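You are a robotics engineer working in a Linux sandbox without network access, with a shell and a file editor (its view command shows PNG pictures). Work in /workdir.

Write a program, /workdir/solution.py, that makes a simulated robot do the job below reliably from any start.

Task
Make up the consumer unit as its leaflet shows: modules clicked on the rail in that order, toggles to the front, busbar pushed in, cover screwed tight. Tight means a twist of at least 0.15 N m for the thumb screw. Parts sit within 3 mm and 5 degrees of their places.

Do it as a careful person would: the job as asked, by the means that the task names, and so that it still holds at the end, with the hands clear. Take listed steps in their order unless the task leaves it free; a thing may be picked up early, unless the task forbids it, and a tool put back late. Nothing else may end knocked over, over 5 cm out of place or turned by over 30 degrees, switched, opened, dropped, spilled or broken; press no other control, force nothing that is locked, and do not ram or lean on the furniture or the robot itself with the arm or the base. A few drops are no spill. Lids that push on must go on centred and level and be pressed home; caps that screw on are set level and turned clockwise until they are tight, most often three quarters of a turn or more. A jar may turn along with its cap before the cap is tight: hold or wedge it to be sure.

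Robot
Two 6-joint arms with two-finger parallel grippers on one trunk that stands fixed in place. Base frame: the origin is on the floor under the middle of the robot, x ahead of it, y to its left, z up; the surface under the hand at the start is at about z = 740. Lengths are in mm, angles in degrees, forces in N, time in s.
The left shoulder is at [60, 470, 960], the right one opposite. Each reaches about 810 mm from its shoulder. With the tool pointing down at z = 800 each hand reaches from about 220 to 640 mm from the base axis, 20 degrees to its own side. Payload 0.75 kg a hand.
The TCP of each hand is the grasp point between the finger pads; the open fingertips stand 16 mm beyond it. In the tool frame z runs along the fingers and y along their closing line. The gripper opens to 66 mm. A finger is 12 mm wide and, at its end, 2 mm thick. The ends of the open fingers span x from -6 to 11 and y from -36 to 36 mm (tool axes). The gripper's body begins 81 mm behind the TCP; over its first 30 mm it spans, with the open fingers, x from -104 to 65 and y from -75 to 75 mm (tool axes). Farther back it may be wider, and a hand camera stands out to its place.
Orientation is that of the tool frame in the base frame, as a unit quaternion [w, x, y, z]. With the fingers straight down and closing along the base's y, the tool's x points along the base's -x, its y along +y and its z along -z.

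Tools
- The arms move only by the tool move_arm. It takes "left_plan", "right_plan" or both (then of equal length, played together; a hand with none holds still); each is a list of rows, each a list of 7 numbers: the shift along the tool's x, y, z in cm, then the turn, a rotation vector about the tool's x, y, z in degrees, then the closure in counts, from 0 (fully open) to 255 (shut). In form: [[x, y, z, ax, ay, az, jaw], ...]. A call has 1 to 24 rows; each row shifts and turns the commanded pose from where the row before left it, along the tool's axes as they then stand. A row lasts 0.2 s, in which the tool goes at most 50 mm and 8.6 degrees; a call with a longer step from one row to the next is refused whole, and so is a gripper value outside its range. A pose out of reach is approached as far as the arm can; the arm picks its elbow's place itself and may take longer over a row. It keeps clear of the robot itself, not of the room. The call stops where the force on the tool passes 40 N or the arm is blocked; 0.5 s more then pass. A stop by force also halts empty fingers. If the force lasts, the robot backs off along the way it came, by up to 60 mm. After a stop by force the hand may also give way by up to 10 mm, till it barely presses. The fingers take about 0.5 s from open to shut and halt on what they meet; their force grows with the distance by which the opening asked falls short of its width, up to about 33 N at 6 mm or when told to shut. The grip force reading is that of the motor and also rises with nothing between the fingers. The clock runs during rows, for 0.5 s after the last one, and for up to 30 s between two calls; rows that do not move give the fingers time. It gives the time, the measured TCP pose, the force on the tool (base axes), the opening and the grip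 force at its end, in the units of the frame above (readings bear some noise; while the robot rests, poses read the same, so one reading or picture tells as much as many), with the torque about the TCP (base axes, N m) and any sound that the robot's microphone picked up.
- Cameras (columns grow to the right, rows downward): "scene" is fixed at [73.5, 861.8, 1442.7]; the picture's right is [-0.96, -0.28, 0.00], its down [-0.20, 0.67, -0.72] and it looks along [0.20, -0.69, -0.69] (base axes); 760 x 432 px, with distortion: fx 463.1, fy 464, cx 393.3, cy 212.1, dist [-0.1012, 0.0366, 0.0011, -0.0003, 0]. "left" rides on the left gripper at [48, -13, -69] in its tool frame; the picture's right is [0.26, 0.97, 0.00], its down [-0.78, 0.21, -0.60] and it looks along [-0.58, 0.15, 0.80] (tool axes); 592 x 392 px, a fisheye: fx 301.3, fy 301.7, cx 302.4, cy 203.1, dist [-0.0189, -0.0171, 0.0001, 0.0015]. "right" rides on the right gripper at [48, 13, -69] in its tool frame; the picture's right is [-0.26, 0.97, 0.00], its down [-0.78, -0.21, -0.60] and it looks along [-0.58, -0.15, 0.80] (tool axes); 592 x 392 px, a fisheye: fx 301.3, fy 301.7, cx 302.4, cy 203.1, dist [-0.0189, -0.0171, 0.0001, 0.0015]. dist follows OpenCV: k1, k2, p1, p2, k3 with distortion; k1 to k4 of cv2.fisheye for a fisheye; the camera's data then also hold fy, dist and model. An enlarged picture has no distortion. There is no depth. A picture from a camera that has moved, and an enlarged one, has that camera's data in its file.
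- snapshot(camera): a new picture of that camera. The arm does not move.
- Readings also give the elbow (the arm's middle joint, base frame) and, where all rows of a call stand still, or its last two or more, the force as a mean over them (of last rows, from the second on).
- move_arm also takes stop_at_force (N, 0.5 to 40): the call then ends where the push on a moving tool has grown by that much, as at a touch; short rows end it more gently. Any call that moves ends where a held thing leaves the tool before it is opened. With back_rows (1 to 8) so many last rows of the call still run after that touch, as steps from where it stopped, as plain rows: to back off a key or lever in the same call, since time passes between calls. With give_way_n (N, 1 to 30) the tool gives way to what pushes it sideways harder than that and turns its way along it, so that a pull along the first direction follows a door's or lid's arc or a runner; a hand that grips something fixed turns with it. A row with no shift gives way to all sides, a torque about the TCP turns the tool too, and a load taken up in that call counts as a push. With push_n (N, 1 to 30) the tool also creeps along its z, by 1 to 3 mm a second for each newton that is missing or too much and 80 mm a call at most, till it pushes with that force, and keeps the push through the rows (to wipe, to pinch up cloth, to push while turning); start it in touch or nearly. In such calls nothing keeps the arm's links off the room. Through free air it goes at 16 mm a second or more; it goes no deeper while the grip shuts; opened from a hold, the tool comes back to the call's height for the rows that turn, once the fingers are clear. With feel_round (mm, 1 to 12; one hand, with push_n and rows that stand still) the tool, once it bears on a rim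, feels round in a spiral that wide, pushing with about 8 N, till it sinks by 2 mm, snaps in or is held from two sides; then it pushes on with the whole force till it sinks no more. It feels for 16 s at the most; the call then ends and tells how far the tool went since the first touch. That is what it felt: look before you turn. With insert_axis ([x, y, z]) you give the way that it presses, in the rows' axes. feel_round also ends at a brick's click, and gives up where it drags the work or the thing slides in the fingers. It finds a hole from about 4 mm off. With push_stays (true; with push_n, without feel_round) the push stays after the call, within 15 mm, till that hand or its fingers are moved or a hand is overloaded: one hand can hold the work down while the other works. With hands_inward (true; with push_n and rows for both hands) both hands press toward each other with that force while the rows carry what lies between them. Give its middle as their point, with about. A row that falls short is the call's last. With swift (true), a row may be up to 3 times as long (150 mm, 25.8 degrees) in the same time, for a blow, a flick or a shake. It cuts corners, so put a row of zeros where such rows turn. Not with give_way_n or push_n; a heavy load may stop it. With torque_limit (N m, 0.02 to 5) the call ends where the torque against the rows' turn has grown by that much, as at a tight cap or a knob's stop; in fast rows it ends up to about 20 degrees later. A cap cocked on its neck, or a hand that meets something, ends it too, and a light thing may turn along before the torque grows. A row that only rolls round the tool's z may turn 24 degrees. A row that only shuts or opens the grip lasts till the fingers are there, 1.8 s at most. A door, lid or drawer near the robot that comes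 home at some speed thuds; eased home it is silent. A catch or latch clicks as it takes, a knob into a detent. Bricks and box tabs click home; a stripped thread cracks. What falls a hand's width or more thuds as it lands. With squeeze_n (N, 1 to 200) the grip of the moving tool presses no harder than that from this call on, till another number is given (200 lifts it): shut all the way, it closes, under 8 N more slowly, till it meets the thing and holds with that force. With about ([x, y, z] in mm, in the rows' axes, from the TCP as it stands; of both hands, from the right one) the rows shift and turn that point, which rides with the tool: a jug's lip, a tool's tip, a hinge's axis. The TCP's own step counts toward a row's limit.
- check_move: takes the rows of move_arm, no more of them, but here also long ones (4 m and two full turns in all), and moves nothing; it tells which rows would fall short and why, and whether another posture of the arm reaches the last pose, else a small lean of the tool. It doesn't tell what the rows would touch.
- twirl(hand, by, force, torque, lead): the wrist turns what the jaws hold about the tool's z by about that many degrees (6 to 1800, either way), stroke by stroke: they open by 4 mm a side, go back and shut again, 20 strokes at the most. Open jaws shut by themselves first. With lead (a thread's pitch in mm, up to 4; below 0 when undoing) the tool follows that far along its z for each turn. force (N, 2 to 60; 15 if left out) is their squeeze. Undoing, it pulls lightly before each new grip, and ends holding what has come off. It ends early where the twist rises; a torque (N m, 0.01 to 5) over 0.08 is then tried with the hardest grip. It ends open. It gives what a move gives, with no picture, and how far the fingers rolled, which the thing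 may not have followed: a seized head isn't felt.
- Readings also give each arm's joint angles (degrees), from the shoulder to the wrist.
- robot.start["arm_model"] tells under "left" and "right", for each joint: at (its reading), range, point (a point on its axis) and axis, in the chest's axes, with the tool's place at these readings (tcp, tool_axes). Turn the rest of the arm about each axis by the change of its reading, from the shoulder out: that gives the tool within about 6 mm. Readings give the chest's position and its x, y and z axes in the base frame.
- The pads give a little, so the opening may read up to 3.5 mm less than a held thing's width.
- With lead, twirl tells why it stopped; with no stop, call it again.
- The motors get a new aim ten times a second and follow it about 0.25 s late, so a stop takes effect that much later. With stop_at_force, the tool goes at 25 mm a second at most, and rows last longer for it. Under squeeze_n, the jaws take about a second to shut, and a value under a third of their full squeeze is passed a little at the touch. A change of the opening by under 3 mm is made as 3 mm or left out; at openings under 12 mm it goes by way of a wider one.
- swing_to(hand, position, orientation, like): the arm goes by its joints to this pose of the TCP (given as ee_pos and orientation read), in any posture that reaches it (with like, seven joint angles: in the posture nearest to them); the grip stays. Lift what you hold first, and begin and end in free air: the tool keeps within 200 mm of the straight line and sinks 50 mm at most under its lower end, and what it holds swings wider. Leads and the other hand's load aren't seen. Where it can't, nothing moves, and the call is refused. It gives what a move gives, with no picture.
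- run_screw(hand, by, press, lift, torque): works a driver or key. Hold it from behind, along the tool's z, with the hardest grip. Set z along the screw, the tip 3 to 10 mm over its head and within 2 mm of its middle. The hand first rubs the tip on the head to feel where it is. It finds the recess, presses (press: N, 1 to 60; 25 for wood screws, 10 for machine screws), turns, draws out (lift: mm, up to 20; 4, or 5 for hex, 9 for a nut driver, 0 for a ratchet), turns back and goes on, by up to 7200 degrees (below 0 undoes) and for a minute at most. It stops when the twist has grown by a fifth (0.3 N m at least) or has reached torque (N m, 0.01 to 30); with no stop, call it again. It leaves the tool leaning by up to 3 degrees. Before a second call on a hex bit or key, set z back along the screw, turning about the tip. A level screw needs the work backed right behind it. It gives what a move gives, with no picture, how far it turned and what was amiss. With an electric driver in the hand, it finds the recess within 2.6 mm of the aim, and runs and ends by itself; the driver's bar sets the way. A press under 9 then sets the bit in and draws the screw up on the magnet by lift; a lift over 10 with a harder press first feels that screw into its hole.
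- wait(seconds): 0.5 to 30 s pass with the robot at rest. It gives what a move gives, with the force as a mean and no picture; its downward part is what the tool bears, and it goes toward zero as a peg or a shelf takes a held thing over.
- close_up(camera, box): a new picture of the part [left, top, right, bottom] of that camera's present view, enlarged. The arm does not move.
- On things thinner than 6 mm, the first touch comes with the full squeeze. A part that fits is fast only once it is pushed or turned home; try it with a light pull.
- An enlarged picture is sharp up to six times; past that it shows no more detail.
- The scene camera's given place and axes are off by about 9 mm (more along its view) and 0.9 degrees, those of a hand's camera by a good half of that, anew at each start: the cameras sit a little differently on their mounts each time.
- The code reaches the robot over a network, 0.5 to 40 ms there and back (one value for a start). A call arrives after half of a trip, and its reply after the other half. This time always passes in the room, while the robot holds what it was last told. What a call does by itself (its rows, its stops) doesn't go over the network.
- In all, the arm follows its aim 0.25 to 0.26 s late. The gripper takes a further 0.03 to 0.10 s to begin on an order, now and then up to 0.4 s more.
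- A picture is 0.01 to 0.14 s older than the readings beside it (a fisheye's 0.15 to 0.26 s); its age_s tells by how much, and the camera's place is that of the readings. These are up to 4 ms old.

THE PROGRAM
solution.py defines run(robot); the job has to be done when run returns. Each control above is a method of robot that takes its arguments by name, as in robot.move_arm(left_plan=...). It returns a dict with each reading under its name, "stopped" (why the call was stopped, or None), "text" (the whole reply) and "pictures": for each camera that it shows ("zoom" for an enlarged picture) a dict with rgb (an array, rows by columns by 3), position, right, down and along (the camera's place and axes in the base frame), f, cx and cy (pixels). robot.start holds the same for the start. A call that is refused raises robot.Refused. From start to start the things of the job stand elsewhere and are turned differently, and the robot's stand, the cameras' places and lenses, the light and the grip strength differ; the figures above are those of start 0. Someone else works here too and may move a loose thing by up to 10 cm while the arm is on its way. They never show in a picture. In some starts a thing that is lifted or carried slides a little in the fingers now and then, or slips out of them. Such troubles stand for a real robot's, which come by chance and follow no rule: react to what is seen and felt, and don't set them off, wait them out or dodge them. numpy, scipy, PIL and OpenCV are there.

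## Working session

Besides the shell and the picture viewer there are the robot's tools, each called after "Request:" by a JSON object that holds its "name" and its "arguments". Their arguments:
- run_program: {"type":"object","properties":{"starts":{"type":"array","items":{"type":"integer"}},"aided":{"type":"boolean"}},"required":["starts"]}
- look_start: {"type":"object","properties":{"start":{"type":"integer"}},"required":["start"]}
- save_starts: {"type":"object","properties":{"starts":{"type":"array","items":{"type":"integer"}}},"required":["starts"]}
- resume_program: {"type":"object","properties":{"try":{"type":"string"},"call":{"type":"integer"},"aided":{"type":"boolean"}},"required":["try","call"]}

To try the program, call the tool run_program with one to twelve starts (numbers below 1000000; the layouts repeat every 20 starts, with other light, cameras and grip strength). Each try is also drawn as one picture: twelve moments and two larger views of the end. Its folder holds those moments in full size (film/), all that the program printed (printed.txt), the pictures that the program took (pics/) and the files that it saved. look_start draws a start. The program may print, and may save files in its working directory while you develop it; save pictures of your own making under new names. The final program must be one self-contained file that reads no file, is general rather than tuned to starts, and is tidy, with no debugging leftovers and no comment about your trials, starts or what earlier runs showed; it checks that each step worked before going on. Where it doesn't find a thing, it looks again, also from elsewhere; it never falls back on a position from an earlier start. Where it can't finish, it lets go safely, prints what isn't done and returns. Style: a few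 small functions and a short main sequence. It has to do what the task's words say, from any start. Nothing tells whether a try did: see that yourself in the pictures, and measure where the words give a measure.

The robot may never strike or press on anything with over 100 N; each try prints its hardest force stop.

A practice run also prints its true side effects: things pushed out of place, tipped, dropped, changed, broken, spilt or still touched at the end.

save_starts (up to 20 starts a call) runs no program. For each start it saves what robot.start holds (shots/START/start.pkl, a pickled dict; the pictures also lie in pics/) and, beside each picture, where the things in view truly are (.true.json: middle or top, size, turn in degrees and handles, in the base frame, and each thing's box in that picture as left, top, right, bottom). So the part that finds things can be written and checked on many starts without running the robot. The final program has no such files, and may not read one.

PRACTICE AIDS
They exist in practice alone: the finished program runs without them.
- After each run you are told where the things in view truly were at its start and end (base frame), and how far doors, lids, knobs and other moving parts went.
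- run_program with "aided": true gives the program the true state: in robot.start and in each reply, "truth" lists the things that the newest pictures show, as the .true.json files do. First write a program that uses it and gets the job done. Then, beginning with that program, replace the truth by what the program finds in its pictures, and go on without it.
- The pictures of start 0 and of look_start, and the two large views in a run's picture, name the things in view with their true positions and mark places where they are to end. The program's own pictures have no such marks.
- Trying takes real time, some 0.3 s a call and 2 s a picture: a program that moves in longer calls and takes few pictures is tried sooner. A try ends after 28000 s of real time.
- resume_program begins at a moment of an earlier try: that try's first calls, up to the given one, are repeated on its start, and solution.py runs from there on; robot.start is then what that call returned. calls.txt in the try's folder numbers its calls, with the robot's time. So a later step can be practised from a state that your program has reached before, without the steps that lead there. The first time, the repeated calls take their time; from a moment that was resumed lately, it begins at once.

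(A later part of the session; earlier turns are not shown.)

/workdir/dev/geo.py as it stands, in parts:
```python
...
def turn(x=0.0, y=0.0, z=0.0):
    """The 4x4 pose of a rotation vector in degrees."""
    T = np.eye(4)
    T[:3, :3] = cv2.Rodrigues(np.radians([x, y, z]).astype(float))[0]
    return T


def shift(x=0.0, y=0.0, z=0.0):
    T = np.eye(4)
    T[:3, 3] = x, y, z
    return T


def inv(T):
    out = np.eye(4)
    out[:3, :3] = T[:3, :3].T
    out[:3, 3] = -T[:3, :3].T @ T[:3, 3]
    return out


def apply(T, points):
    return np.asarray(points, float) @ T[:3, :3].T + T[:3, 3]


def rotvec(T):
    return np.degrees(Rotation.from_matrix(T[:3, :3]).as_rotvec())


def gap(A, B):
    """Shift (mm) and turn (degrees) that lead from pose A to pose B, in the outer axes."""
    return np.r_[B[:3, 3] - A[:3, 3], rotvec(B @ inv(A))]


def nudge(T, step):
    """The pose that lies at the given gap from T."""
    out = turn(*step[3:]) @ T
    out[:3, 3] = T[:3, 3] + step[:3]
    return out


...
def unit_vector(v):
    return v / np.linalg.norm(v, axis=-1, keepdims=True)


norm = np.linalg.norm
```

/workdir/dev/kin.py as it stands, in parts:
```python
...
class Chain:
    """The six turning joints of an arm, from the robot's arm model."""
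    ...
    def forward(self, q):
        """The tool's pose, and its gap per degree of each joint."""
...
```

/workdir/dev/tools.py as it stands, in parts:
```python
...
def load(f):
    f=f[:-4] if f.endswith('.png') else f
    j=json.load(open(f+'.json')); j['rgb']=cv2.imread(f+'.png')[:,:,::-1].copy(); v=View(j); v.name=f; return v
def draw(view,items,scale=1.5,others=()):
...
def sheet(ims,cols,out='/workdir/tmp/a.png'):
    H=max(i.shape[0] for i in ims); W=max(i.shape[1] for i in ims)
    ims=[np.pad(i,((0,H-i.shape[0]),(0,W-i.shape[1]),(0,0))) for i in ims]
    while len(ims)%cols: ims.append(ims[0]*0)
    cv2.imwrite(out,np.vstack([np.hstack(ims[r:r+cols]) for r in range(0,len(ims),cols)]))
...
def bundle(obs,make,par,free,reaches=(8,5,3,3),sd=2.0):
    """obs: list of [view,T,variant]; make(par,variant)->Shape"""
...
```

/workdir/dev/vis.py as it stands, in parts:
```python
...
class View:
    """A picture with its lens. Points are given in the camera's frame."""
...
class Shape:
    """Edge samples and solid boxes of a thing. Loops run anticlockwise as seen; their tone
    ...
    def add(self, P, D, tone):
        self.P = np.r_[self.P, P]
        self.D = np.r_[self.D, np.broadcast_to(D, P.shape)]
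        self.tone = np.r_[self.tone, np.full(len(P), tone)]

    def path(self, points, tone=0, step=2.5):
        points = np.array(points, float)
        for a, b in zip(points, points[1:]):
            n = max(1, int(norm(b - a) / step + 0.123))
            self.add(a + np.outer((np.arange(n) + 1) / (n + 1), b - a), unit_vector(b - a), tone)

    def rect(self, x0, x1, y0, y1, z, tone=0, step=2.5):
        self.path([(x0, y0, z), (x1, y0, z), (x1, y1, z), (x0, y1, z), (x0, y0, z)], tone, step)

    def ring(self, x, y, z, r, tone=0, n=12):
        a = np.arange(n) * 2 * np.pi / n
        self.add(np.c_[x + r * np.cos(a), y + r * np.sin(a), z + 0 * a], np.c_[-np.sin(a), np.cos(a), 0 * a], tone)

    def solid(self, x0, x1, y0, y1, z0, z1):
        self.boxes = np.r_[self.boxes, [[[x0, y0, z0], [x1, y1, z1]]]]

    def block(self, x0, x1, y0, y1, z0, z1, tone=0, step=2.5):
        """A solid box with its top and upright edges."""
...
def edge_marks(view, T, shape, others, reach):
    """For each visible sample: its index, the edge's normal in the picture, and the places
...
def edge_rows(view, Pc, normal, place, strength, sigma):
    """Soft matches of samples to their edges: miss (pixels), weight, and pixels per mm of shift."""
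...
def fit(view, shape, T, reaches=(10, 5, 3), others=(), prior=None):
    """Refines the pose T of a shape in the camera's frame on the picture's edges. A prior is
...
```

View /workdir/tmp/a.png

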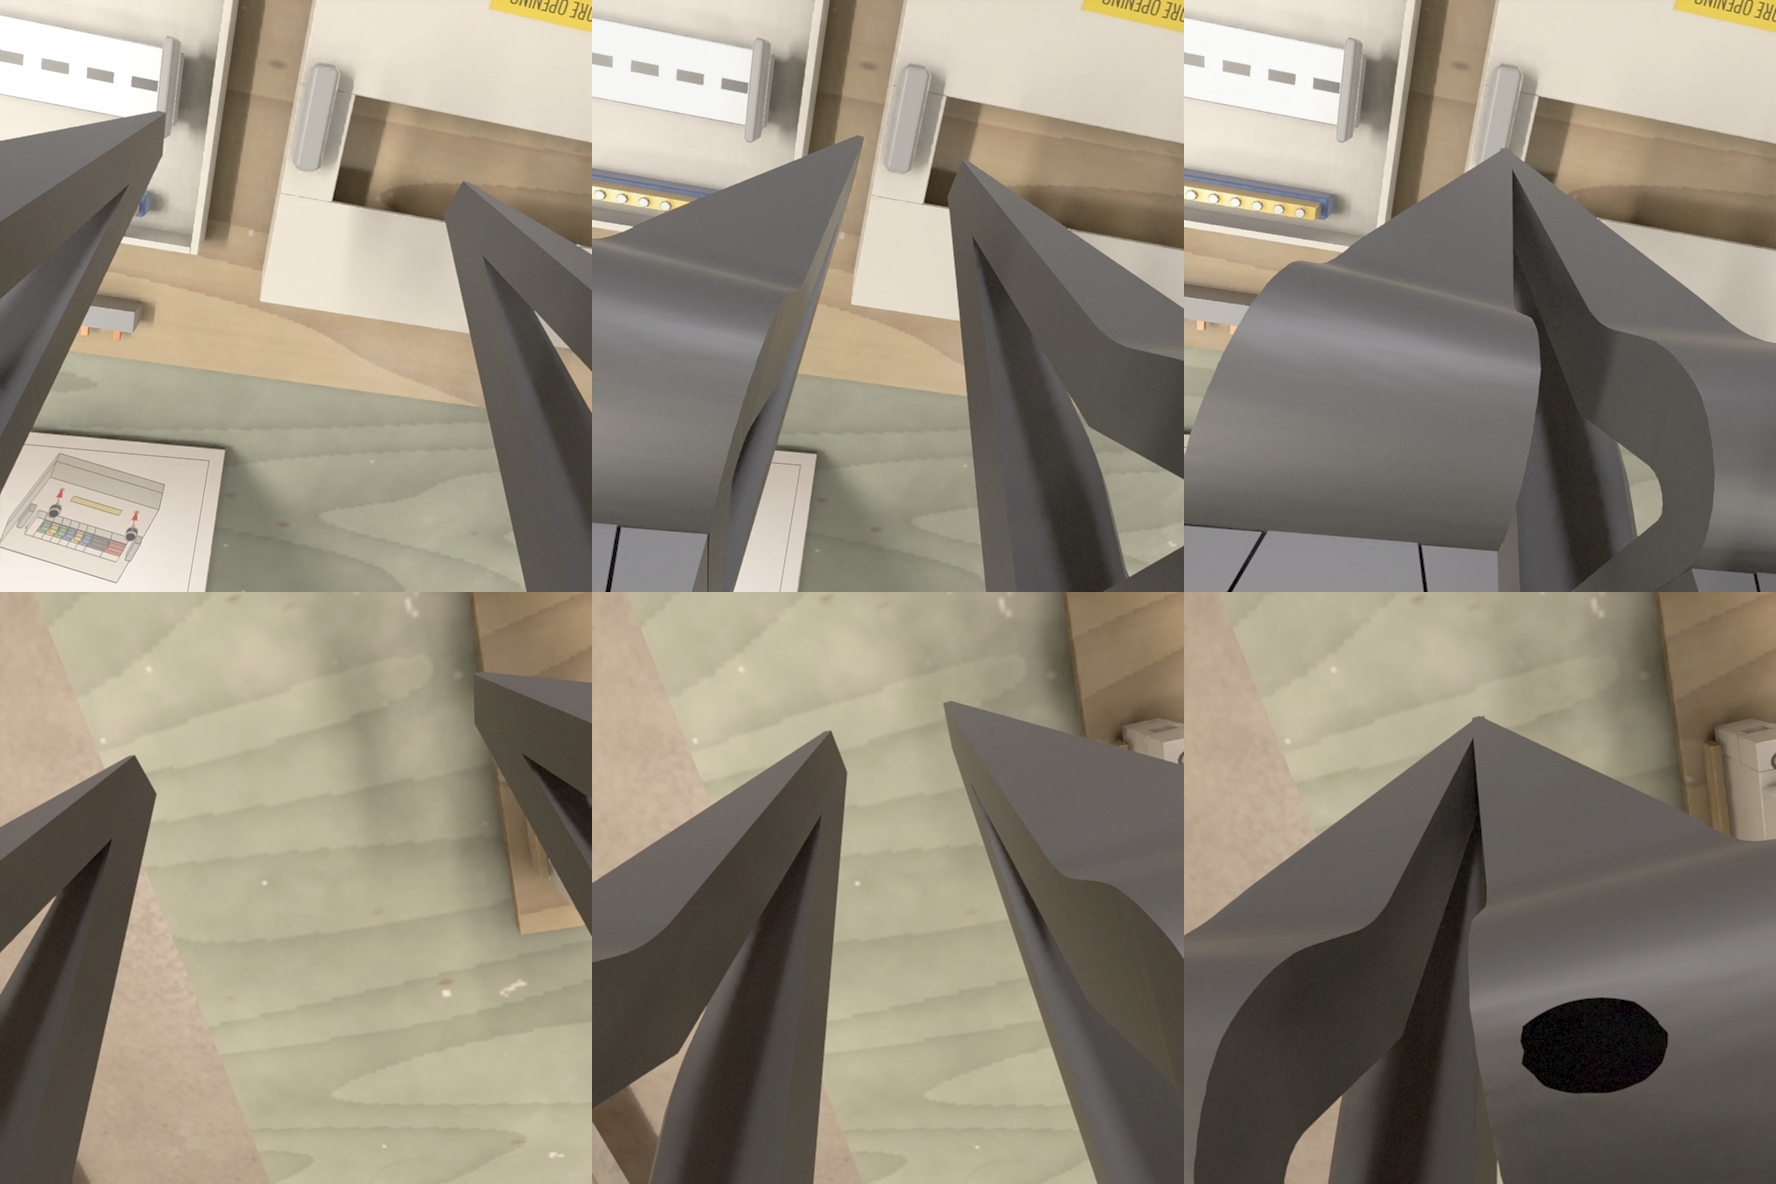

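```bash
cd /workdir; cat > tmp/fing.py <<'EOF'
import sys; sys.path.insert(0,'dev')
from tools import *
from kin import *
def tool_pose(d,h):
    q=d[h+'_orientation']; T=shift(*d[h+'_ee_pos']); T[:3,:3]=Rotation.from_quat([*q[1:],q[0]]).as_matrix(); return T
M={}
for h in ('left','right'):
    L=[]
    for i in range(20):
        d=pickle.load(open(f'shots/{i}/start.pkl','rb')); pp=d['pictures'] if 'pictures' in d else d
        v=View(pp[h]); L.append(inv(Chain(d,h).tool)@v.read)
        if i<4: print(h,v.f,v.c,v.k,gap(L[0],L[-1]))
    M[h]=nudge(L[0],np.mean([gap(L[0],x) for x in L],0)); print(M[h].round(4).tolist(), np.std([gap(L[0],x) for x in L],0))
pickle.dump(M,open('tmp/mount.pkl','wb'))
D='runs/009_start0/pics/'
v=load(D+'005_zoom'); C=M['left']
def tri(obs):
    A=np.zeros((3,3));b=np.zeros(3)
    for p,dy in obs:
        d=C[:3,:3]@unit_vector(np.r_[(np.array(p)-v.c)/v.f,1]); o=C[:3,3]-[0,dy,0]; Mx=np.eye(3)-np.outer(d,d); A+=Mx;b+=Mx@o
    return np.linalg.solve(A,b)
print(tri([((463,182),32.95),((372,161),10.95)]),tri([((445,221),32.95),((356,200),10.95)]),tri([((484,257),32.95),((380,236),10.95)]))
print(tri([((165,114),-32.95),((271,137),-10.95)]),tri([((165,114),-32.95),((463,182),32.95)]),tri([((162,155),-32.95),((445,221),32.95)]),tri([((129,183),-32.95),((484,257),32.95)]))
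A=tri([((165,114),-32.95),((463,182),32.95)])
def ony(p,y):
    d=C[:3,:3]@unit_vector(np.r_[(np.array(p)-v.c)/v.f,1]); o=C[:3,3]; return o+d*(y-o[1])/d[1]
for n,p,dy in [('far edge',(527,590),32.95),('near edge',(510,335),10.95),('V far',(591,528),32.95),('V near',(591,357),32.95)]: print(n,ony(p,A[1]+dy))
EOF
python3 tmp/fing.py
```

```text
left [301.3 301.7] [302.4 203.1] [-0.02 -0.02  0.    0.  ] [0. 0. 0. 0. 0. 0.]
left [301.3 301.7] [302.4 203.1] [-0.02 -0.02  0.    0.  ] [-0.41  0.59  0.39 -0.04  0.04 -0.03]
left [301.3 301.7] [302.4 203.1] [-0.02 -0.02  0.    0.  ] [-0.82  0.33 -0.01  0.03 -0.06 -0.18]
left [301.3 301.7] [302.4 203.1] [-0.02 -0.02  0.    0.  ] [-0.58  0.48 -0.2  -0.01  0.03 -0.03]
[[0.2561, -0.7757, -0.5768, 47.7074], [0.9666, 0.2057, 0.1526, -12.528], [0.0004, -0.5967, 0.8025, -68.3906], [0.0, 0.0, 0.0, 1.0]] [0.38 0.48 0.18 0.05 0.04 0.06]
right [301.3 301.7] [302.4 203.1] [-0.02 -0.02  0.    0.  ] [0. 0. 0. 0. 0. 0.]
right [301.3 301.7] [302.4 203.1] [-0.02 -0.02  0.    0.  ] [-1.04 -0.12 -0.02 -0.05  0.02 -0.06]
right [301.3 301.7] [302.4 203.1] [-0.02 -0.02  0.    0.  ] [-0.95 -0.48 -0.05  0.02 -0.06 -0.19]
right [301.3 301.7] [302.4 203.1] [-0.02 -0.02  0.    0.  ] [-0.77 -0.2   0.04 -0.02 -0.01 -0.06]
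[[-0.2558, -0.7758, -0.5768, 47.5671], [0.9667, -0.2051, -0.1529, 12.692], [0.0003, -0.5968, 0.8024, -69.2686], [0.0, 0.0, 0.0, 1.0]] [0.62 0.55 0.22 0.05 0.04 0.06]
[ 2.82  4.41 17.64] [-6.2   3.39 14.33] [-2.    5.17 -2.25]
[ 3.08  3.43 16.69] [ 3.43  3.56 16.09] [-6.47  3.81 15.17] [ 0.22  2.94 -5.14]
far edge [-19.11  36.51 -50.41]
near edge [ 19.97  14.51 -42.24]
V far [ -3.53  36.51 -48.15]
V near [  8.9   36.51 -33.05]
```

```bash
cd /workdir; cat > tmp/fing2.py <<'EOF'
import sys; sys.path.insert(0,'dev')
from tools import *
def tool_pose(d,h):
    q=d[h+'_orientation']; T=shift(*d[h+'_ee_pos']); T[:3,:3]=Rotation.from_quat([*q[1:],q[0]]).as_matrix(); return T
S=[pickle.load(open(f'shots/{i}/start.pkl','rb')) for i in range(20)]
M={}
for h in ('left','right'):
    L=[inv(tool_pose(d,h))@View(d.get('pictures',d)[h]).read for d in S]
    M[h]=nudge(L[0],np.mean([gap(L[0],x) for x in L],0)); print(M[h].round(4).tolist(), np.std([gap(L[0],x) for x in L],0))
pickle.dump(M,open('tmp/mount.pkl','wb'))
def make(p,w):
    s=Shape(); g=type('o',(),p)
    for a in (-1,1):
        y=a*w/2; L=45; z=16-L
        s.path([(g.xn,y+a*g.yn,z),(g.xa,y,16),(g.xb,y,16),(g.xf,y+a*g.yf,z)],0,1.5)
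        s.path([(g.xa,y+a*g.t,16),(g.xo,y+a*g.yo,z)],0,1.5)
        s.path([(g.vn,y+a*g.yn,z),(g.v0,y+a*g.vy,g.vz),(g.vf,y+a*g.yf,z)],0,1.5)
    return s
par=dict(xa=3.2,xb=-6.3,xn=16,xf=-15,yn=0,yf=0,t=1,xo=14,yo=20,vn=7,vf=-3,v0=-1,vz=-3.5,vy=0)
D='runs/009_start0/pics/'; obs=[]
rng=np.random.default_rng(0)
for h,ns in (('left',['005','007','009']),('right',['015','017','020'])):
    T0=inv(M[h])@(shift(0,3.5,0) if h=='left' else shift(3,1,2))
    for n,w in zip(ns,(65.9,42.9,21.9)):
        v=load(D+n+'_zoom'); 
        b=max((fit(v,make(par,w),nudge(T0,rng.normal(size=6)*[1.5,1.5,1.5,.1,.1,.1]),(20,10,5,3),prior=(T0,(5,5,5,.2,.2,.2))) for k in range(20)),key=lambda r:r[1]); print(b[1:]); obs.append([v,b[0],w])
par=bundle(obs,make,par,list(par),(20,14,10,8,6,5,4,3,3),sd=5)
for (v,T,w),h in zip(obs,['left']*3+['right']*3): print(gap(np.eye(4),M[h]@T))
sheet([(255*(draw(v,[(make(par,var),T)],1)/255.)**.6).astype(np.uint8) for v,T,var in obs],3)
EOF
python3 tmp/fing2.py
```

```text
[[0.2562, -0.7759, -0.5765, 47.6941], [0.9666, 0.206, 0.1525, -12.538], [0.0004, -0.5963, 0.8028, -68.3899], [0.0, 0.0, 0.0, 1.0]] [0.33 0.49 0.19 0.06 0.05 0.07]
[[-0.256, -0.7756, -0.5769, 47.5892], [0.9667, -0.205, -0.1533, 12.6926], [0.0007, -0.597, 0.8023, -69.2647], [0.0, 0.0, 0.0, 1.0]] [0.63 0.53 0.22 0.05 0.06 0.07]
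(np.float64(0.6305545911472278), 240)
(np.float64(0.6194578616657652), 262)
(np.float64(0.5575910671366834), 268)
(np.float64(0.6731346866517914), 218)
(np.float64(0.5042707067221468), 246)
(np.float64(0.4975897927445653), 260)
xa=4.27(±2.1), xb=-5.70(±2.2), xn=17.01(±1.9), xf=-19.11(±1.9), yn=2.93(±0.2), yf=4.75(±0.2), t=1.12(±0.2), xo=16.33(±1.9), yo=25.51(±0.9), vn=7.56(±1.8), vf=-4.80(±1.8), v0=-0.62(±1.8), vz=-1.92(±0.4), vy=1.40
[-1.75  3.29  0.86 -0.69  2.89 -1.07]
[-1.42  5.07  0.52  3.62  5.57  3.47]
[-1.46  4.41  0.24  2.67  5.27  3.  ]
[ 6.18  1.46 -7.49  0.34  4.06  0.37]
[ 6.31  1.68 -7.93  0.73  3.38  0.92]
[ 6.33  0.85 -8.32 -2.09  5.62 -1.87]
```

View /workdir/tmp/a.png

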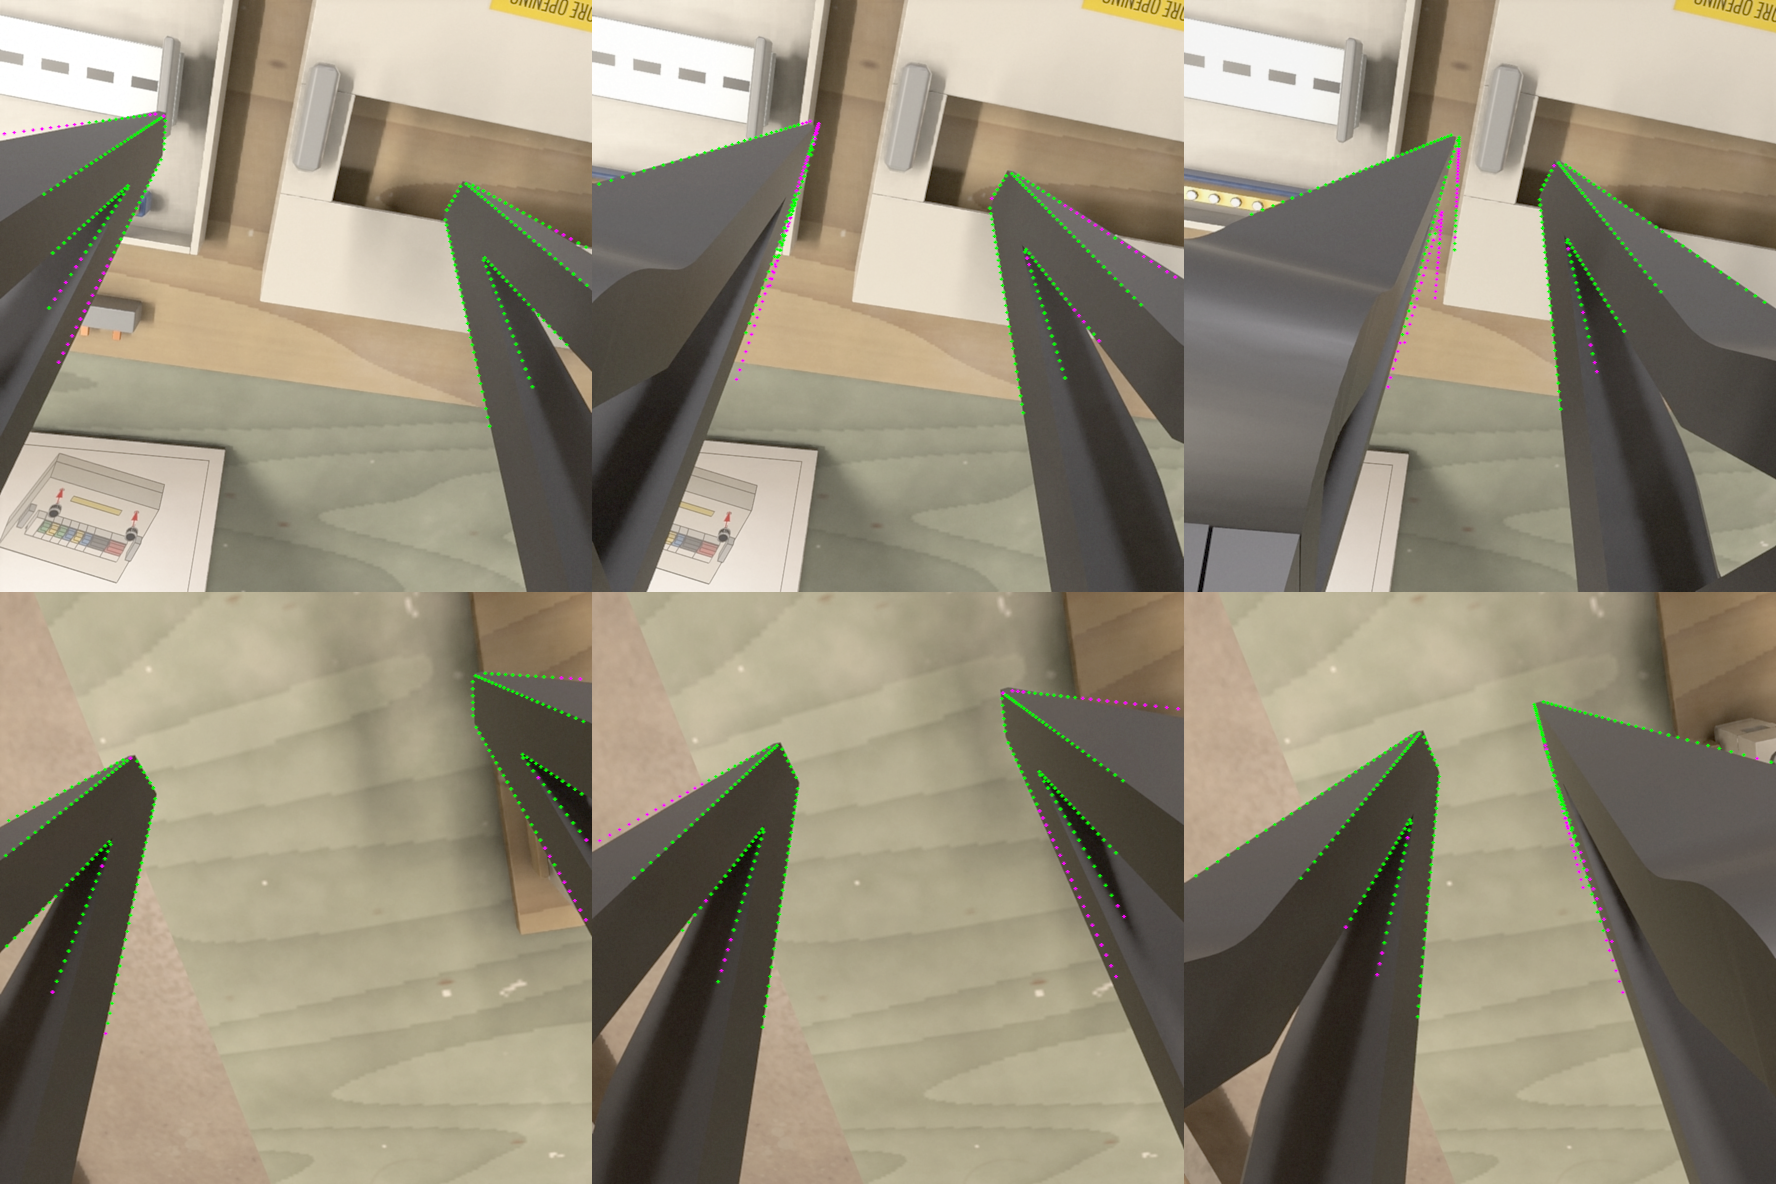

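```bash
cd /workdir; cat >> dev/tools.py <<'EOF'
def bundle2(groups,make,par,free,reaches=(8,5,3,3),sd=2.0,others=()):
    """groups: list of dict(T,views=[(view,var)],prior=(T0,sd6))"""
    par=dict(par); p0=dict(par); n=len(free)
    for reach in reaches:
        marks=[[edge_marks(v,G['T'],make(par,var),(),reach) for v,var in G['views']] for G in groups]
        for sigma in np.geomspace(.6*reach,max(.7,.2*reach),4):
            N=n+6*len(groups); H=np.zeros((N,N)); g=np.zeros(N); cache={}
            for i,G in enumerate(groups):
                T=G['T']; sl=slice(n+6*i,n+6*i+6)
                for (v,var),(idx,normal,place,st) in zip(G['views'],marks[i]):
                    if var not in cache:
                        s=make(par,var); cache[var]=(s,[(make({**par,k:par[k]+1e-6},var).P-s.P)/1e-6 for k in free])
                    s,dP=cache[var]
                    if len(idx)==0 or idx.max()>=len(s.P): continue
                    Pc=apply(T,s.P[idx]); miss,w,slope=edge_rows(v,Pc,normal,place,st,sigma)
                    J=np.zeros((len(idx),N)); J[:,sl]=np.c_[slope,np.radians(np.cross(Pc-T[:3,3],slope))]
                    for k in range(n): J[:,k]=((dP[k][idx]@T[:3,:3].T)*slope).sum(1)
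                    Jw=J.T*w/(2*sigma)**2; H+=Jw@J; g+=Jw@miss
                S=np.diag(1/np.square(G['prior'][1])); H[sl,sl]+=S; g[sl]+=S@gap(T,G['prior'][0])
            H[:n,:n]+=np.eye(n)/sd**2; g[:n]+=[(p0[k]-par[k])/sd**2 for k in free]
            x=np.linalg.solve(H,g); npar={**par,**{k:par[k]+x[j] for j,k in enumerate(free)}}
            for i,G in enumerate(groups): G['T']=nudge(G['T'],x[n+6*i:n+6*i+6])
            same=all(len(make(npar,var).P)==len(cache[var][0].P) for var in cache); par=npar
            if not same: break
    C=np.sqrt(np.diag(np.linalg.inv(H)))
    print(', '.join(f'{k}={par[k]:.2f}'+(f'(±{C[j]:.1f})' if C[j]>.15 else '') for j,k in enumerate(free)))
    return par
EOF
cat > tmp/fing3.py <<'EOF'
import sys; sys.path.insert(0,'dev')
from tools import *
S=[pickle.load(open(f'shots/{i}/start.pkl','rb')) for i in range(20)]
M=pickle.load(open('tmp/mount.pkl','rb'))
def seg(s,a,b,n):
    a,b=np.array(a,float),np.array(b,float); s.add(a+np.outer((np.arange(n)+1)/(n+1),b-a),unit_vector(b-a),0)
def make(p,w):
    s=Shape()
    for a,k in ((-1,'m'),(1,'p')):
        g=type('o',(),{x[1:]:v for x,v in p.items() if x[0]==k})
        y=a*(w/2+g.y0); z=-30
        A,B=(g.xa,y,g.za),(g.xb,y+a*g.yb,g.zb)
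        seg(s,A,B,10); seg(s,A,(g.xn,y+a*g.yn,z),20); seg(s,B,(g.xf,y+a*g.yf,z),20)
        seg(s,(g.xa,y+a*g.t,g.za),(g.xo,y+a*g.yo,z),20)
        seg(s,(g.v0,y+a*g.vy,g.vz),(g.vn,y+a*g.yn,z),10)
    return s
q=dict(xa=4.3,xb=-5.7,xn=16,xf=-18,yn=2.5,yf=3,t=1,xo=16,yo=25,vn=7,v0=-.6,vz=-2,vy=1,y0=0,yb=0,za=16,zb=16)
par={k+x:v for k in 'mp' for x,v in q.items()}
D='runs/009_start0/pics/'; G=[]
rng=np.random.default_rng(0); sd=(4,4,4,.4,.4,.4)
def init(v,w,T0,par): return max((fit(v,make(par,w),nudge(T0,rng.normal(size=6)*[3,3,3,.1,.1,.1]),(20,10,5,3),prior=(T0,(5,5,5,.2,.2,.2))) for k in range(12)),key=lambda r:r[1])
for h,ns in (('left',['005','007','009']),('right',['015','017','020'])):
    T0=inv(M[h]); vs=[(load(D+n+'_zoom'),w) for n,w in zip(ns,(65.9,42.9,21.9))]
    G.append(dict(T=init(*vs[0],T0,par)[0],views=vs,prior=(T0,sd),h=h))
par=bundle2(G,make,par,list(par),(14,10,8,6,5,4,3,3),sd=3)
for d in S[1:]:
    for h in M:
        v=View(d.get('pictures',d)[h]); T0=inv(M[h]); b=init(v,65.9,T0,par); G.append(dict(T=b[0],views=[(v,65.9)],prior=(T0,sd),h=h))
par=bundle2(G,make,par,list(par),(6,5,4,3,3,3),sd=3)
E=np.array([gap(np.eye(4),M[g['h']]@g['T']) for g in G]); print(E[:6]); print(E.mean(0),E.std(0),np.abs(E).max(0))
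print([round(fit(g['views'][0][0],make(par,65.9),g['T'],())[1],2) if 0 else round(fit(g['views'][0][0],make(par,65.9),g['T'],(3,))[1],2) for g in G])
sheet([(255*(draw(v,[(make(par,var),g['T'])],1)/255.)**.6).astype(np.uint8) for g in G[:2] for v,var in g['views']],3)
EOF
python3 tmp/fing3.py
```

```text
mxa=6.24(±0.8), mxb=-3.54(±0.8), mxn=15.15(±0.8), mxf=-19.50(±1.0), myn=4.75(±0.3), myf=4.33(±0.3), mt=1.68(±0.2), mxo=15.52(±0.8), myo=21.82(±0.7), mvn=5.51(±0.8), mv0=0.17(±1.0), mvz=-1.78(±2.9), mvy=1.58(±0.4), my0=-0.84(±1.7), myb=-0.08, mza=15.77(±1.3), mzb=15.56(±1.3), pxa=6.20(±0.8), pxb=-3.56(±0.8), pxn=15.24(±0.8), pxf=-19.45(±1.0), pyn=4.73(±0.3), pyf=4.32(±0.3), pt=1.68(±0.2), pxo=15.70(±0.9), pyo=21.60(±0.9), pvn=5.58(±0.8), pv0=0.13(±1.0), pvz=-1.78(±2.9), pvy=1.64(±0.4), py0=0.96(±1.7), pyb=-0.15, pza=16.02(±1.3), pzb=15.80(±1.3)
mxa=7.38(±0.5), mxb=-2.31(±0.5), mxn=16.17(±0.5), mxf=-18.84(±0.6), myn=4.75(±0.2), myf=4.35, mt=1.58, mxo=16.48(±0.5), myo=21.93(±0.4), mvn=6.56(±0.5), mv0=1.13(±0.8), mvz=-1.54(±2.9), mvy=1.73(±0.3), my0=-0.65(±0.6), myb=-0.14, mza=16.32(±0.6), mzb=16.01(±0.6), pxa=7.33(±0.5), pxb=-2.39(±0.5), pxn=16.22(±0.5), pxf=-18.88(±0.6), pyn=4.66(±0.2), pyf=4.31, pt=1.47(±0.2), pxo=16.49(±0.5), pyo=21.94(±0.5), pvn=6.65(±0.5), pv0=1.11(±0.8), pvz=-1.53(±2.9), pvy=1.64(±0.4), py0=0.86(±0.6), pyb=-0.21, pza=16.62(±0.6), pzb=16.25(±0.6)
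[[-3.74  2.91  0.32  0.13 -0.61 -0.34]
 [ 4.06  0.67 -7.88 -0.09  0.08  0.29]
 [ 1.73 -2.95  4.22 -0.11  0.26 -0.24]
 [-2.48 -2.01 -1.31 -0.14 -0.02 -0.33]
 [-1.04  0.69  4.16 -0.25  0.16  0.19]
 [ 1.8   3.08 -1.3  -0.01 -0.22 -0.1 ]]
[ 0.61 -0.01  0.14 -0.   -0.    0.  ] [3.82 2.71 5.58 0.22 0.2  0.21] [10.05  7.14 13.11  0.49  0.61  0.5 ]
[np.float64(0.98), np.float64(0.99), np.float64(0.96), np.float64(0.93), np.float64(0.91), np.float64(0.96), np.float64(0.97), np.float64(0.97), np.float64(0.92), np.float64(0.87), np.float64(0.88), np.float64(0.59), np.float64(0.98), np.float64(0.97), np.float64(0.96), np.float64(0.94), np.float64(0.95), np.float64(0.57), np.float64(0.91), np.float64(0.63), np.float64(0.57), np.float64(0.55), np.float64(0.89), np.float64(0.9), np.float64(0.94), np.float64(0.96), np.float64(0.95), np.float64(0.91), np.float64(0.92), np.float64(0.94), np.float64(0.95), np.float64(0.96), np.float64(0.93), np.float64(0.93), np.float64(0.99), np.float64(0.97), np.float64(0.92), np.float64(0.97), np.float64(0.88), np.float64(0.93)]
```

```bash
cd /workdir
cat >> dev/kin.py <<'EOF'

    def solve(self, T, q):
        """Joint angles near q that put the tool at T, or None if it is out of reach."""
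        q = np.array(q, float)
        scale = np.array([1, 1, 1, 3, 3, 3])
        for _ in range(40):
            at, J = self.forward(q)
            miss, J = gap(at, T) * scale, J * scale[:, None]
            if norm(miss) < 0.01:
                return q
            step = np.linalg.solve(J.T @ J + 1e-3 * np.eye(6), J.T @ miss)
            q += step * min(1, 25 / np.abs(step).max())
        return None
EOF
cat > dev/models.py <<'EOF'
from vis import *


# ---------------------------------------------------------------- the kit's parts
# Each has its origin under its middle, x along the rail to the right, y to the back, z up.

RAIL_Y, RAIL_TOP, WALL_TOP, RIB_TOP = 15.0, 20.0, 21.6, 30.0
FOOT, SHOULDER, NOSE_TOP = 5.5, 43.6, 63.3
COVER_TOP = 41.3
POST_X, POST_Y = 85.0, -72.0


def unit_shape():
    s = Shape()
    s.rect(-125, 125, -95, 95, WALL_TOP, 0.7, 5)
    s.rect(-121.3, 121.3, -91.3, 91.3, WALL_TOP, -0.7, 5)
    s.solid(-125, 125, -95, 95, 0, 4)
    s.solid(-105, 105, RAIL_Y - 17.3, RAIL_Y + 17.3, RAIL_TOP - 2, RAIL_TOP)
    for a in -1, 1:
        s.solid(*sorted([a * 125, a * 121.3]), -95, 95, 0, WALL_TOP)
        s.solid(-125, 125, *sorted([a * 95, a * 91.3]), 0, WALL_TOP)
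        s.solid(a * POST_X - 5, a * POST_X + 5, POST_Y - 5, POST_Y + 5, 0, 60)
        s.ring(a * POST_X, POST_Y, 60, 6.9, 0.7)
        s.ring(a * POST_X, POST_Y, 60, 2.6, -1)
        s.block(*sorted([a * 100.1, a * 103.9]), RAIL_Y - 22.3, RAIL_Y + 22.3, RAIL_TOP, 32.9)
        s.path([(-100, RAIL_Y + a * 17.3, RAIL_TOP), (100, RAIL_Y + a * 17.3, RAIL_TOP)], 0, 4)
        s.solid(a * 55 - 40, a * 55 + 40, 71, 81, 0, 20)
    for x in np.arange(-90, 91, 20):
        s.rect(x - 6, x + 6, RAIL_Y - 2.5, RAIL_Y + 2.5, RAIL_TOP, -1, 2)
    for x in -35, 50:
        s.block(x - 3.5, x + 3.5, -75.8, -27.4, 4, RIB_TOP, 0.5, 4)
    return s
EOF
cat > dev/x1.py <<'EOF'
import pickle,time
from kin import *
from models import *
np.set_printoptions(precision=2,suppress=True,linewidth=200)
def pose(r,h):
    q=r[h+'_orientation']; T=shift(*r[h+'_ee_pos']); T[:3,:3]=Rotation.from_quat([*q[1:],q[0]]).as_matrix(); return T
def down(p,yaw=0,tilt=0,roll=0):
    return shift(*p)@turn(z=yaw)@turn(y=180-tilt)@turn(x=roll)
LOG=[]
class Arm:
    def __init__(s,robot,h):
        s.r=robot; s.h=h; s.last=robot.start; s.c=Chain(robot.start,h); s.cmd=s.c.tool.copy(); s.q=s.c.home.copy(); s.jaw=0
    def rows(s,poses):
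        rows=[];A=s.cmd
        for B in poses:
            D=inv(A)@B; rows.append([float(x) for x in [*(D[:3,3]/10),*rotvec(D),s.jaw]]); A=B
        return rows
    def play(s,poses,**kw):
        rows=s.rows(poses)
        for i in range(0,len(rows),24):
            s.last=s.r.move_arm(**{s.h+'_plan':rows[i:i+24]},**kw)
        for P in poses: s.q=s.c.solve(P,s.q)
        s.cmd=poses[-1]; LOG.append(dict(h=s.h,q=s.q.copy(),cmd=s.cmd.copy(),r=s.last)); return s.last
    def go(s,T,step=30,still=0,**kw):
        d=gap(s.cmd,T); n=int(max(1,np.ceil(norm(d[:3])/step),np.ceil(norm(d[3:])/8)))
        return s.play([nudge(s.cmd,d*(i+1)/n) for i in range(n)]+[T]*still,**kw)
    def zoom(s,box):
        p=s.r.close_up(camera=s.h,box=box)['pictures']['zoom']; LOG[-1]['pic']=p; return p
def save(): pickle.dump(LOG,open('log.pkl','wb'))
EOF
cat > solution.py <<'EOF'
import sys; sys.path.insert(0,'/workdir/dev')
from x1 import *
def run(robot):
    a=Arm(robot,'left'); b=Arm(robot,'right')
    b.go(down([250,-330,1050]))
    U=np.array([t['centre'] for t in robot.start['truth'] if t['name']=='consumer unit'][0]); U[2]=0
    box=[120,0,480,300]
    a.go(down(U+[20,40,900],-90)); q0=a.q.copy()
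    for k,d in enumerate([.5,1,1.5,2,2.5,2,1.5,1,.5,0,-.5,-1,-1.5,-2,-2.5,-2,-1.5,-1,-.5,0,.5,1]):
        a.go(a.c.forward(q0+d)[0]); 
        if k%2==0: a.zoom(box)
    rng=np.random.default_rng(1)
    for k in range(22):
        yaw=[-90,0,90,-45,45][k*5//22]+rng.uniform(-15,15)
        T=down(U+[rng.uniform(-30,60),rng.uniform(-60,80),rng.uniform(880,960)],yaw,rng.uniform(-20,10),rng.uniform(-10,10))
        q=a.c.solve(T,a.q)
        if q is None or q[2]<25: continue
        a.go(T,still=1); a.zoom(box)
    save()
EOF
```

```text
(no output)
```

Request:
{"name": "run_program", "arguments": {"starts": [0,8], "aided": true}}

```text
start 0: the program ran to its end; ended at 60 s after 79 calls; force stops 0; side effects: none; picture: runs/010_start0/film.png
truly, at the start (base frame, mm): consumer unit middle [303.0, 163.0, 779.0], turned -91.0 degrees; comb busbar middle [453.0, 191.0, 756.0], turned -91.0 degrees; unit cover middle [317.0, 448.0, 778.0], turned -91.0 degrees; red main switch middle [406.0, -28.0, 785.0], turned -91.0 degrees; black trip switch middle [270.0, -77.0, 785.0], turned -91.0 degrees; blue breaker middle [404.0, -138.0, 785.0], turned -91.0 degrees; yellow breaker middle [403.0, -233.0, 785.0], turned -91.0 degrees; blue breaker middle [269.0, -187.0, 785.0], turned -91.0 degrees; green breaker middle [405.0, -88.0, 785.0], turned -91.0 degrees; yellow breaker middle [271.0, -17.0, 785.0], turned -91.0 degrees; green breaker middle [269.0, -137.0, 785.0], turned -91.0 degrees; blank module middle [404.0, -188.0, 781.0], turned -91.0 degrees; thumb screw middle [447.0, 86.0, 765.0], turned -91.0 degrees; thumb screw middle [471.0, 34.0, 760.0], turned -124.0 degrees; consumer unit kit board middle [333.0, 163.0, 751.0], turned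 -91.0 degrees; consumer unit leaflet middle [649.0, 110.0, 873.0], turned -89.0 degrees
truly, at the end (base frame, mm): consumer unit middle [303.0, 163.0, 779.0], turned -91.0 degrees; comb busbar middle [453.0, 191.0, 756.0], turned -91.0 degrees; unit cover middle [317.0, 448.0, 778.0], turned -91.0 degrees; red main switch middle [406.0, -28.0, 785.0], turned -91.0 degrees; black trip switch middle [270.0, -77.0, 785.0], turned -91.0 degrees; blue breaker middle [404.0, -138.0, 785.0], turned -91.0 degrees; yellow breaker middle [403.0, -233.0, 785.0], turned -91.0 degrees; blue breaker middle [269.0, -187.0, 785.0], turned -91.0 degrees; green breaker middle [405.0, -88.0, 785.0], turned -91.0 degrees; yellow breaker middle [271.0, -17.0, 785.0], turned -91.0 degrees; green breaker middle [269.0, -137.0, 785.0], turned -91.0 degrees; blank module middle [404.0, -188.0, 781.0], turned -91.0 degrees; thumb screw middle [447.0, 86.0, 765.0], turned -91.0 degrees; thumb screw middle [471.0, 34.0, 760.0], turned -124.0 degrees; consumer unit kit board middle [333.0, 163.0, 751.0], turned -91.0 degrees; consumer unit leaflet middle [649.0, 110.0, 873.0], turned -89.0 degrees

start 8: the program ran to its end; ended at 62 s after 79 calls; force stops 0; side effects: none; picture: runs/010_start8/film.png
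truly, at the start (base frame, mm): consumer unit middle [345.0, 295.0, 779.0], turned -90.0 degrees; comb busbar middle [495.0, 325.0, 756.0], turned -90.0 degrees; unit cover middle [355.0, 580.0, 778.0], turned -90.0 degrees; red main switch middle [451.0, 105.0, 785.0], turned -90.0 degrees; black trip switch middle [316.0, 55.0, 785.0], turned -90.0 degrees; blue breaker middle [451.0, -5.0, 785.0], turned -90.0 degrees; yellow breaker middle [451.0, -100.0, 785.0], turned -90.0 degrees; blue breaker middle [316.0, -55.0, 785.0], turned -90.0 degrees; green breaker middle [451.0, 45.0, 785.0], turned -90.0 degrees; yellow breaker middle [316.0, 115.0, 785.0], turned -90.0 degrees; green breaker middle [316.0, -5.0, 785.0], turned -90.0 degrees; blank module middle [451.0, -55.0, 781.0], turned -90.0 degrees; thumb screw middle [490.0, 220.0, 765.0], turned -90.0 degrees; thumb screw middle [490.0, 167.0, 765.0], turned -90.0 degrees; consumer unit kit board middle [375.0, 295.0, 751.0], turned -90.0 degrees; consumer unit leaflet middle [679.0, 276.0, 873.0], turned -82.0 degrees
truly, at the end (base frame, mm): consumer unit middle [345.0, 295.0, 779.0], turned -90.0 degrees; comb busbar middle [495.0, 325.0, 756.0], turned -90.0 degrees; unit cover middle [355.0, 580.0, 778.0], turned -90.0 degrees; red main switch middle [451.0, 105.0, 785.0], turned -90.0 degrees; black trip switch middle [316.0, 55.0, 785.0], turned -90.0 degrees; blue breaker middle [451.0, -5.0, 785.0], turned -90.0 degrees; yellow breaker middle [451.0, -100.0, 785.0], turned -90.0 degrees; blue breaker middle [316.0, -55.0, 785.0], turned -90.0 degrees; green breaker middle [451.0, 45.0, 785.0], turned -90.0 degrees; yellow breaker middle [316.0, 115.0, 785.0], turned -90.0 degrees; green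 breaker middle [316.0, -5.0, 785.0], turned -90.0 degrees; blank module middle [451.0, -55.0, 781.0], turned -90.0 degrees; thumb screw middle [490.0, 220.0, 765.0], turned -90.0 degrees; thumb screw middle [490.0, 167.0, 765.0], turned -90.0 degrees; consumer unit kit board middle [375.0, 295.0, 751.0], turned -90.0 degrees; consumer unit leaflet middle [679.0, 276.0, 873.0], turned -82.0 degrees
```

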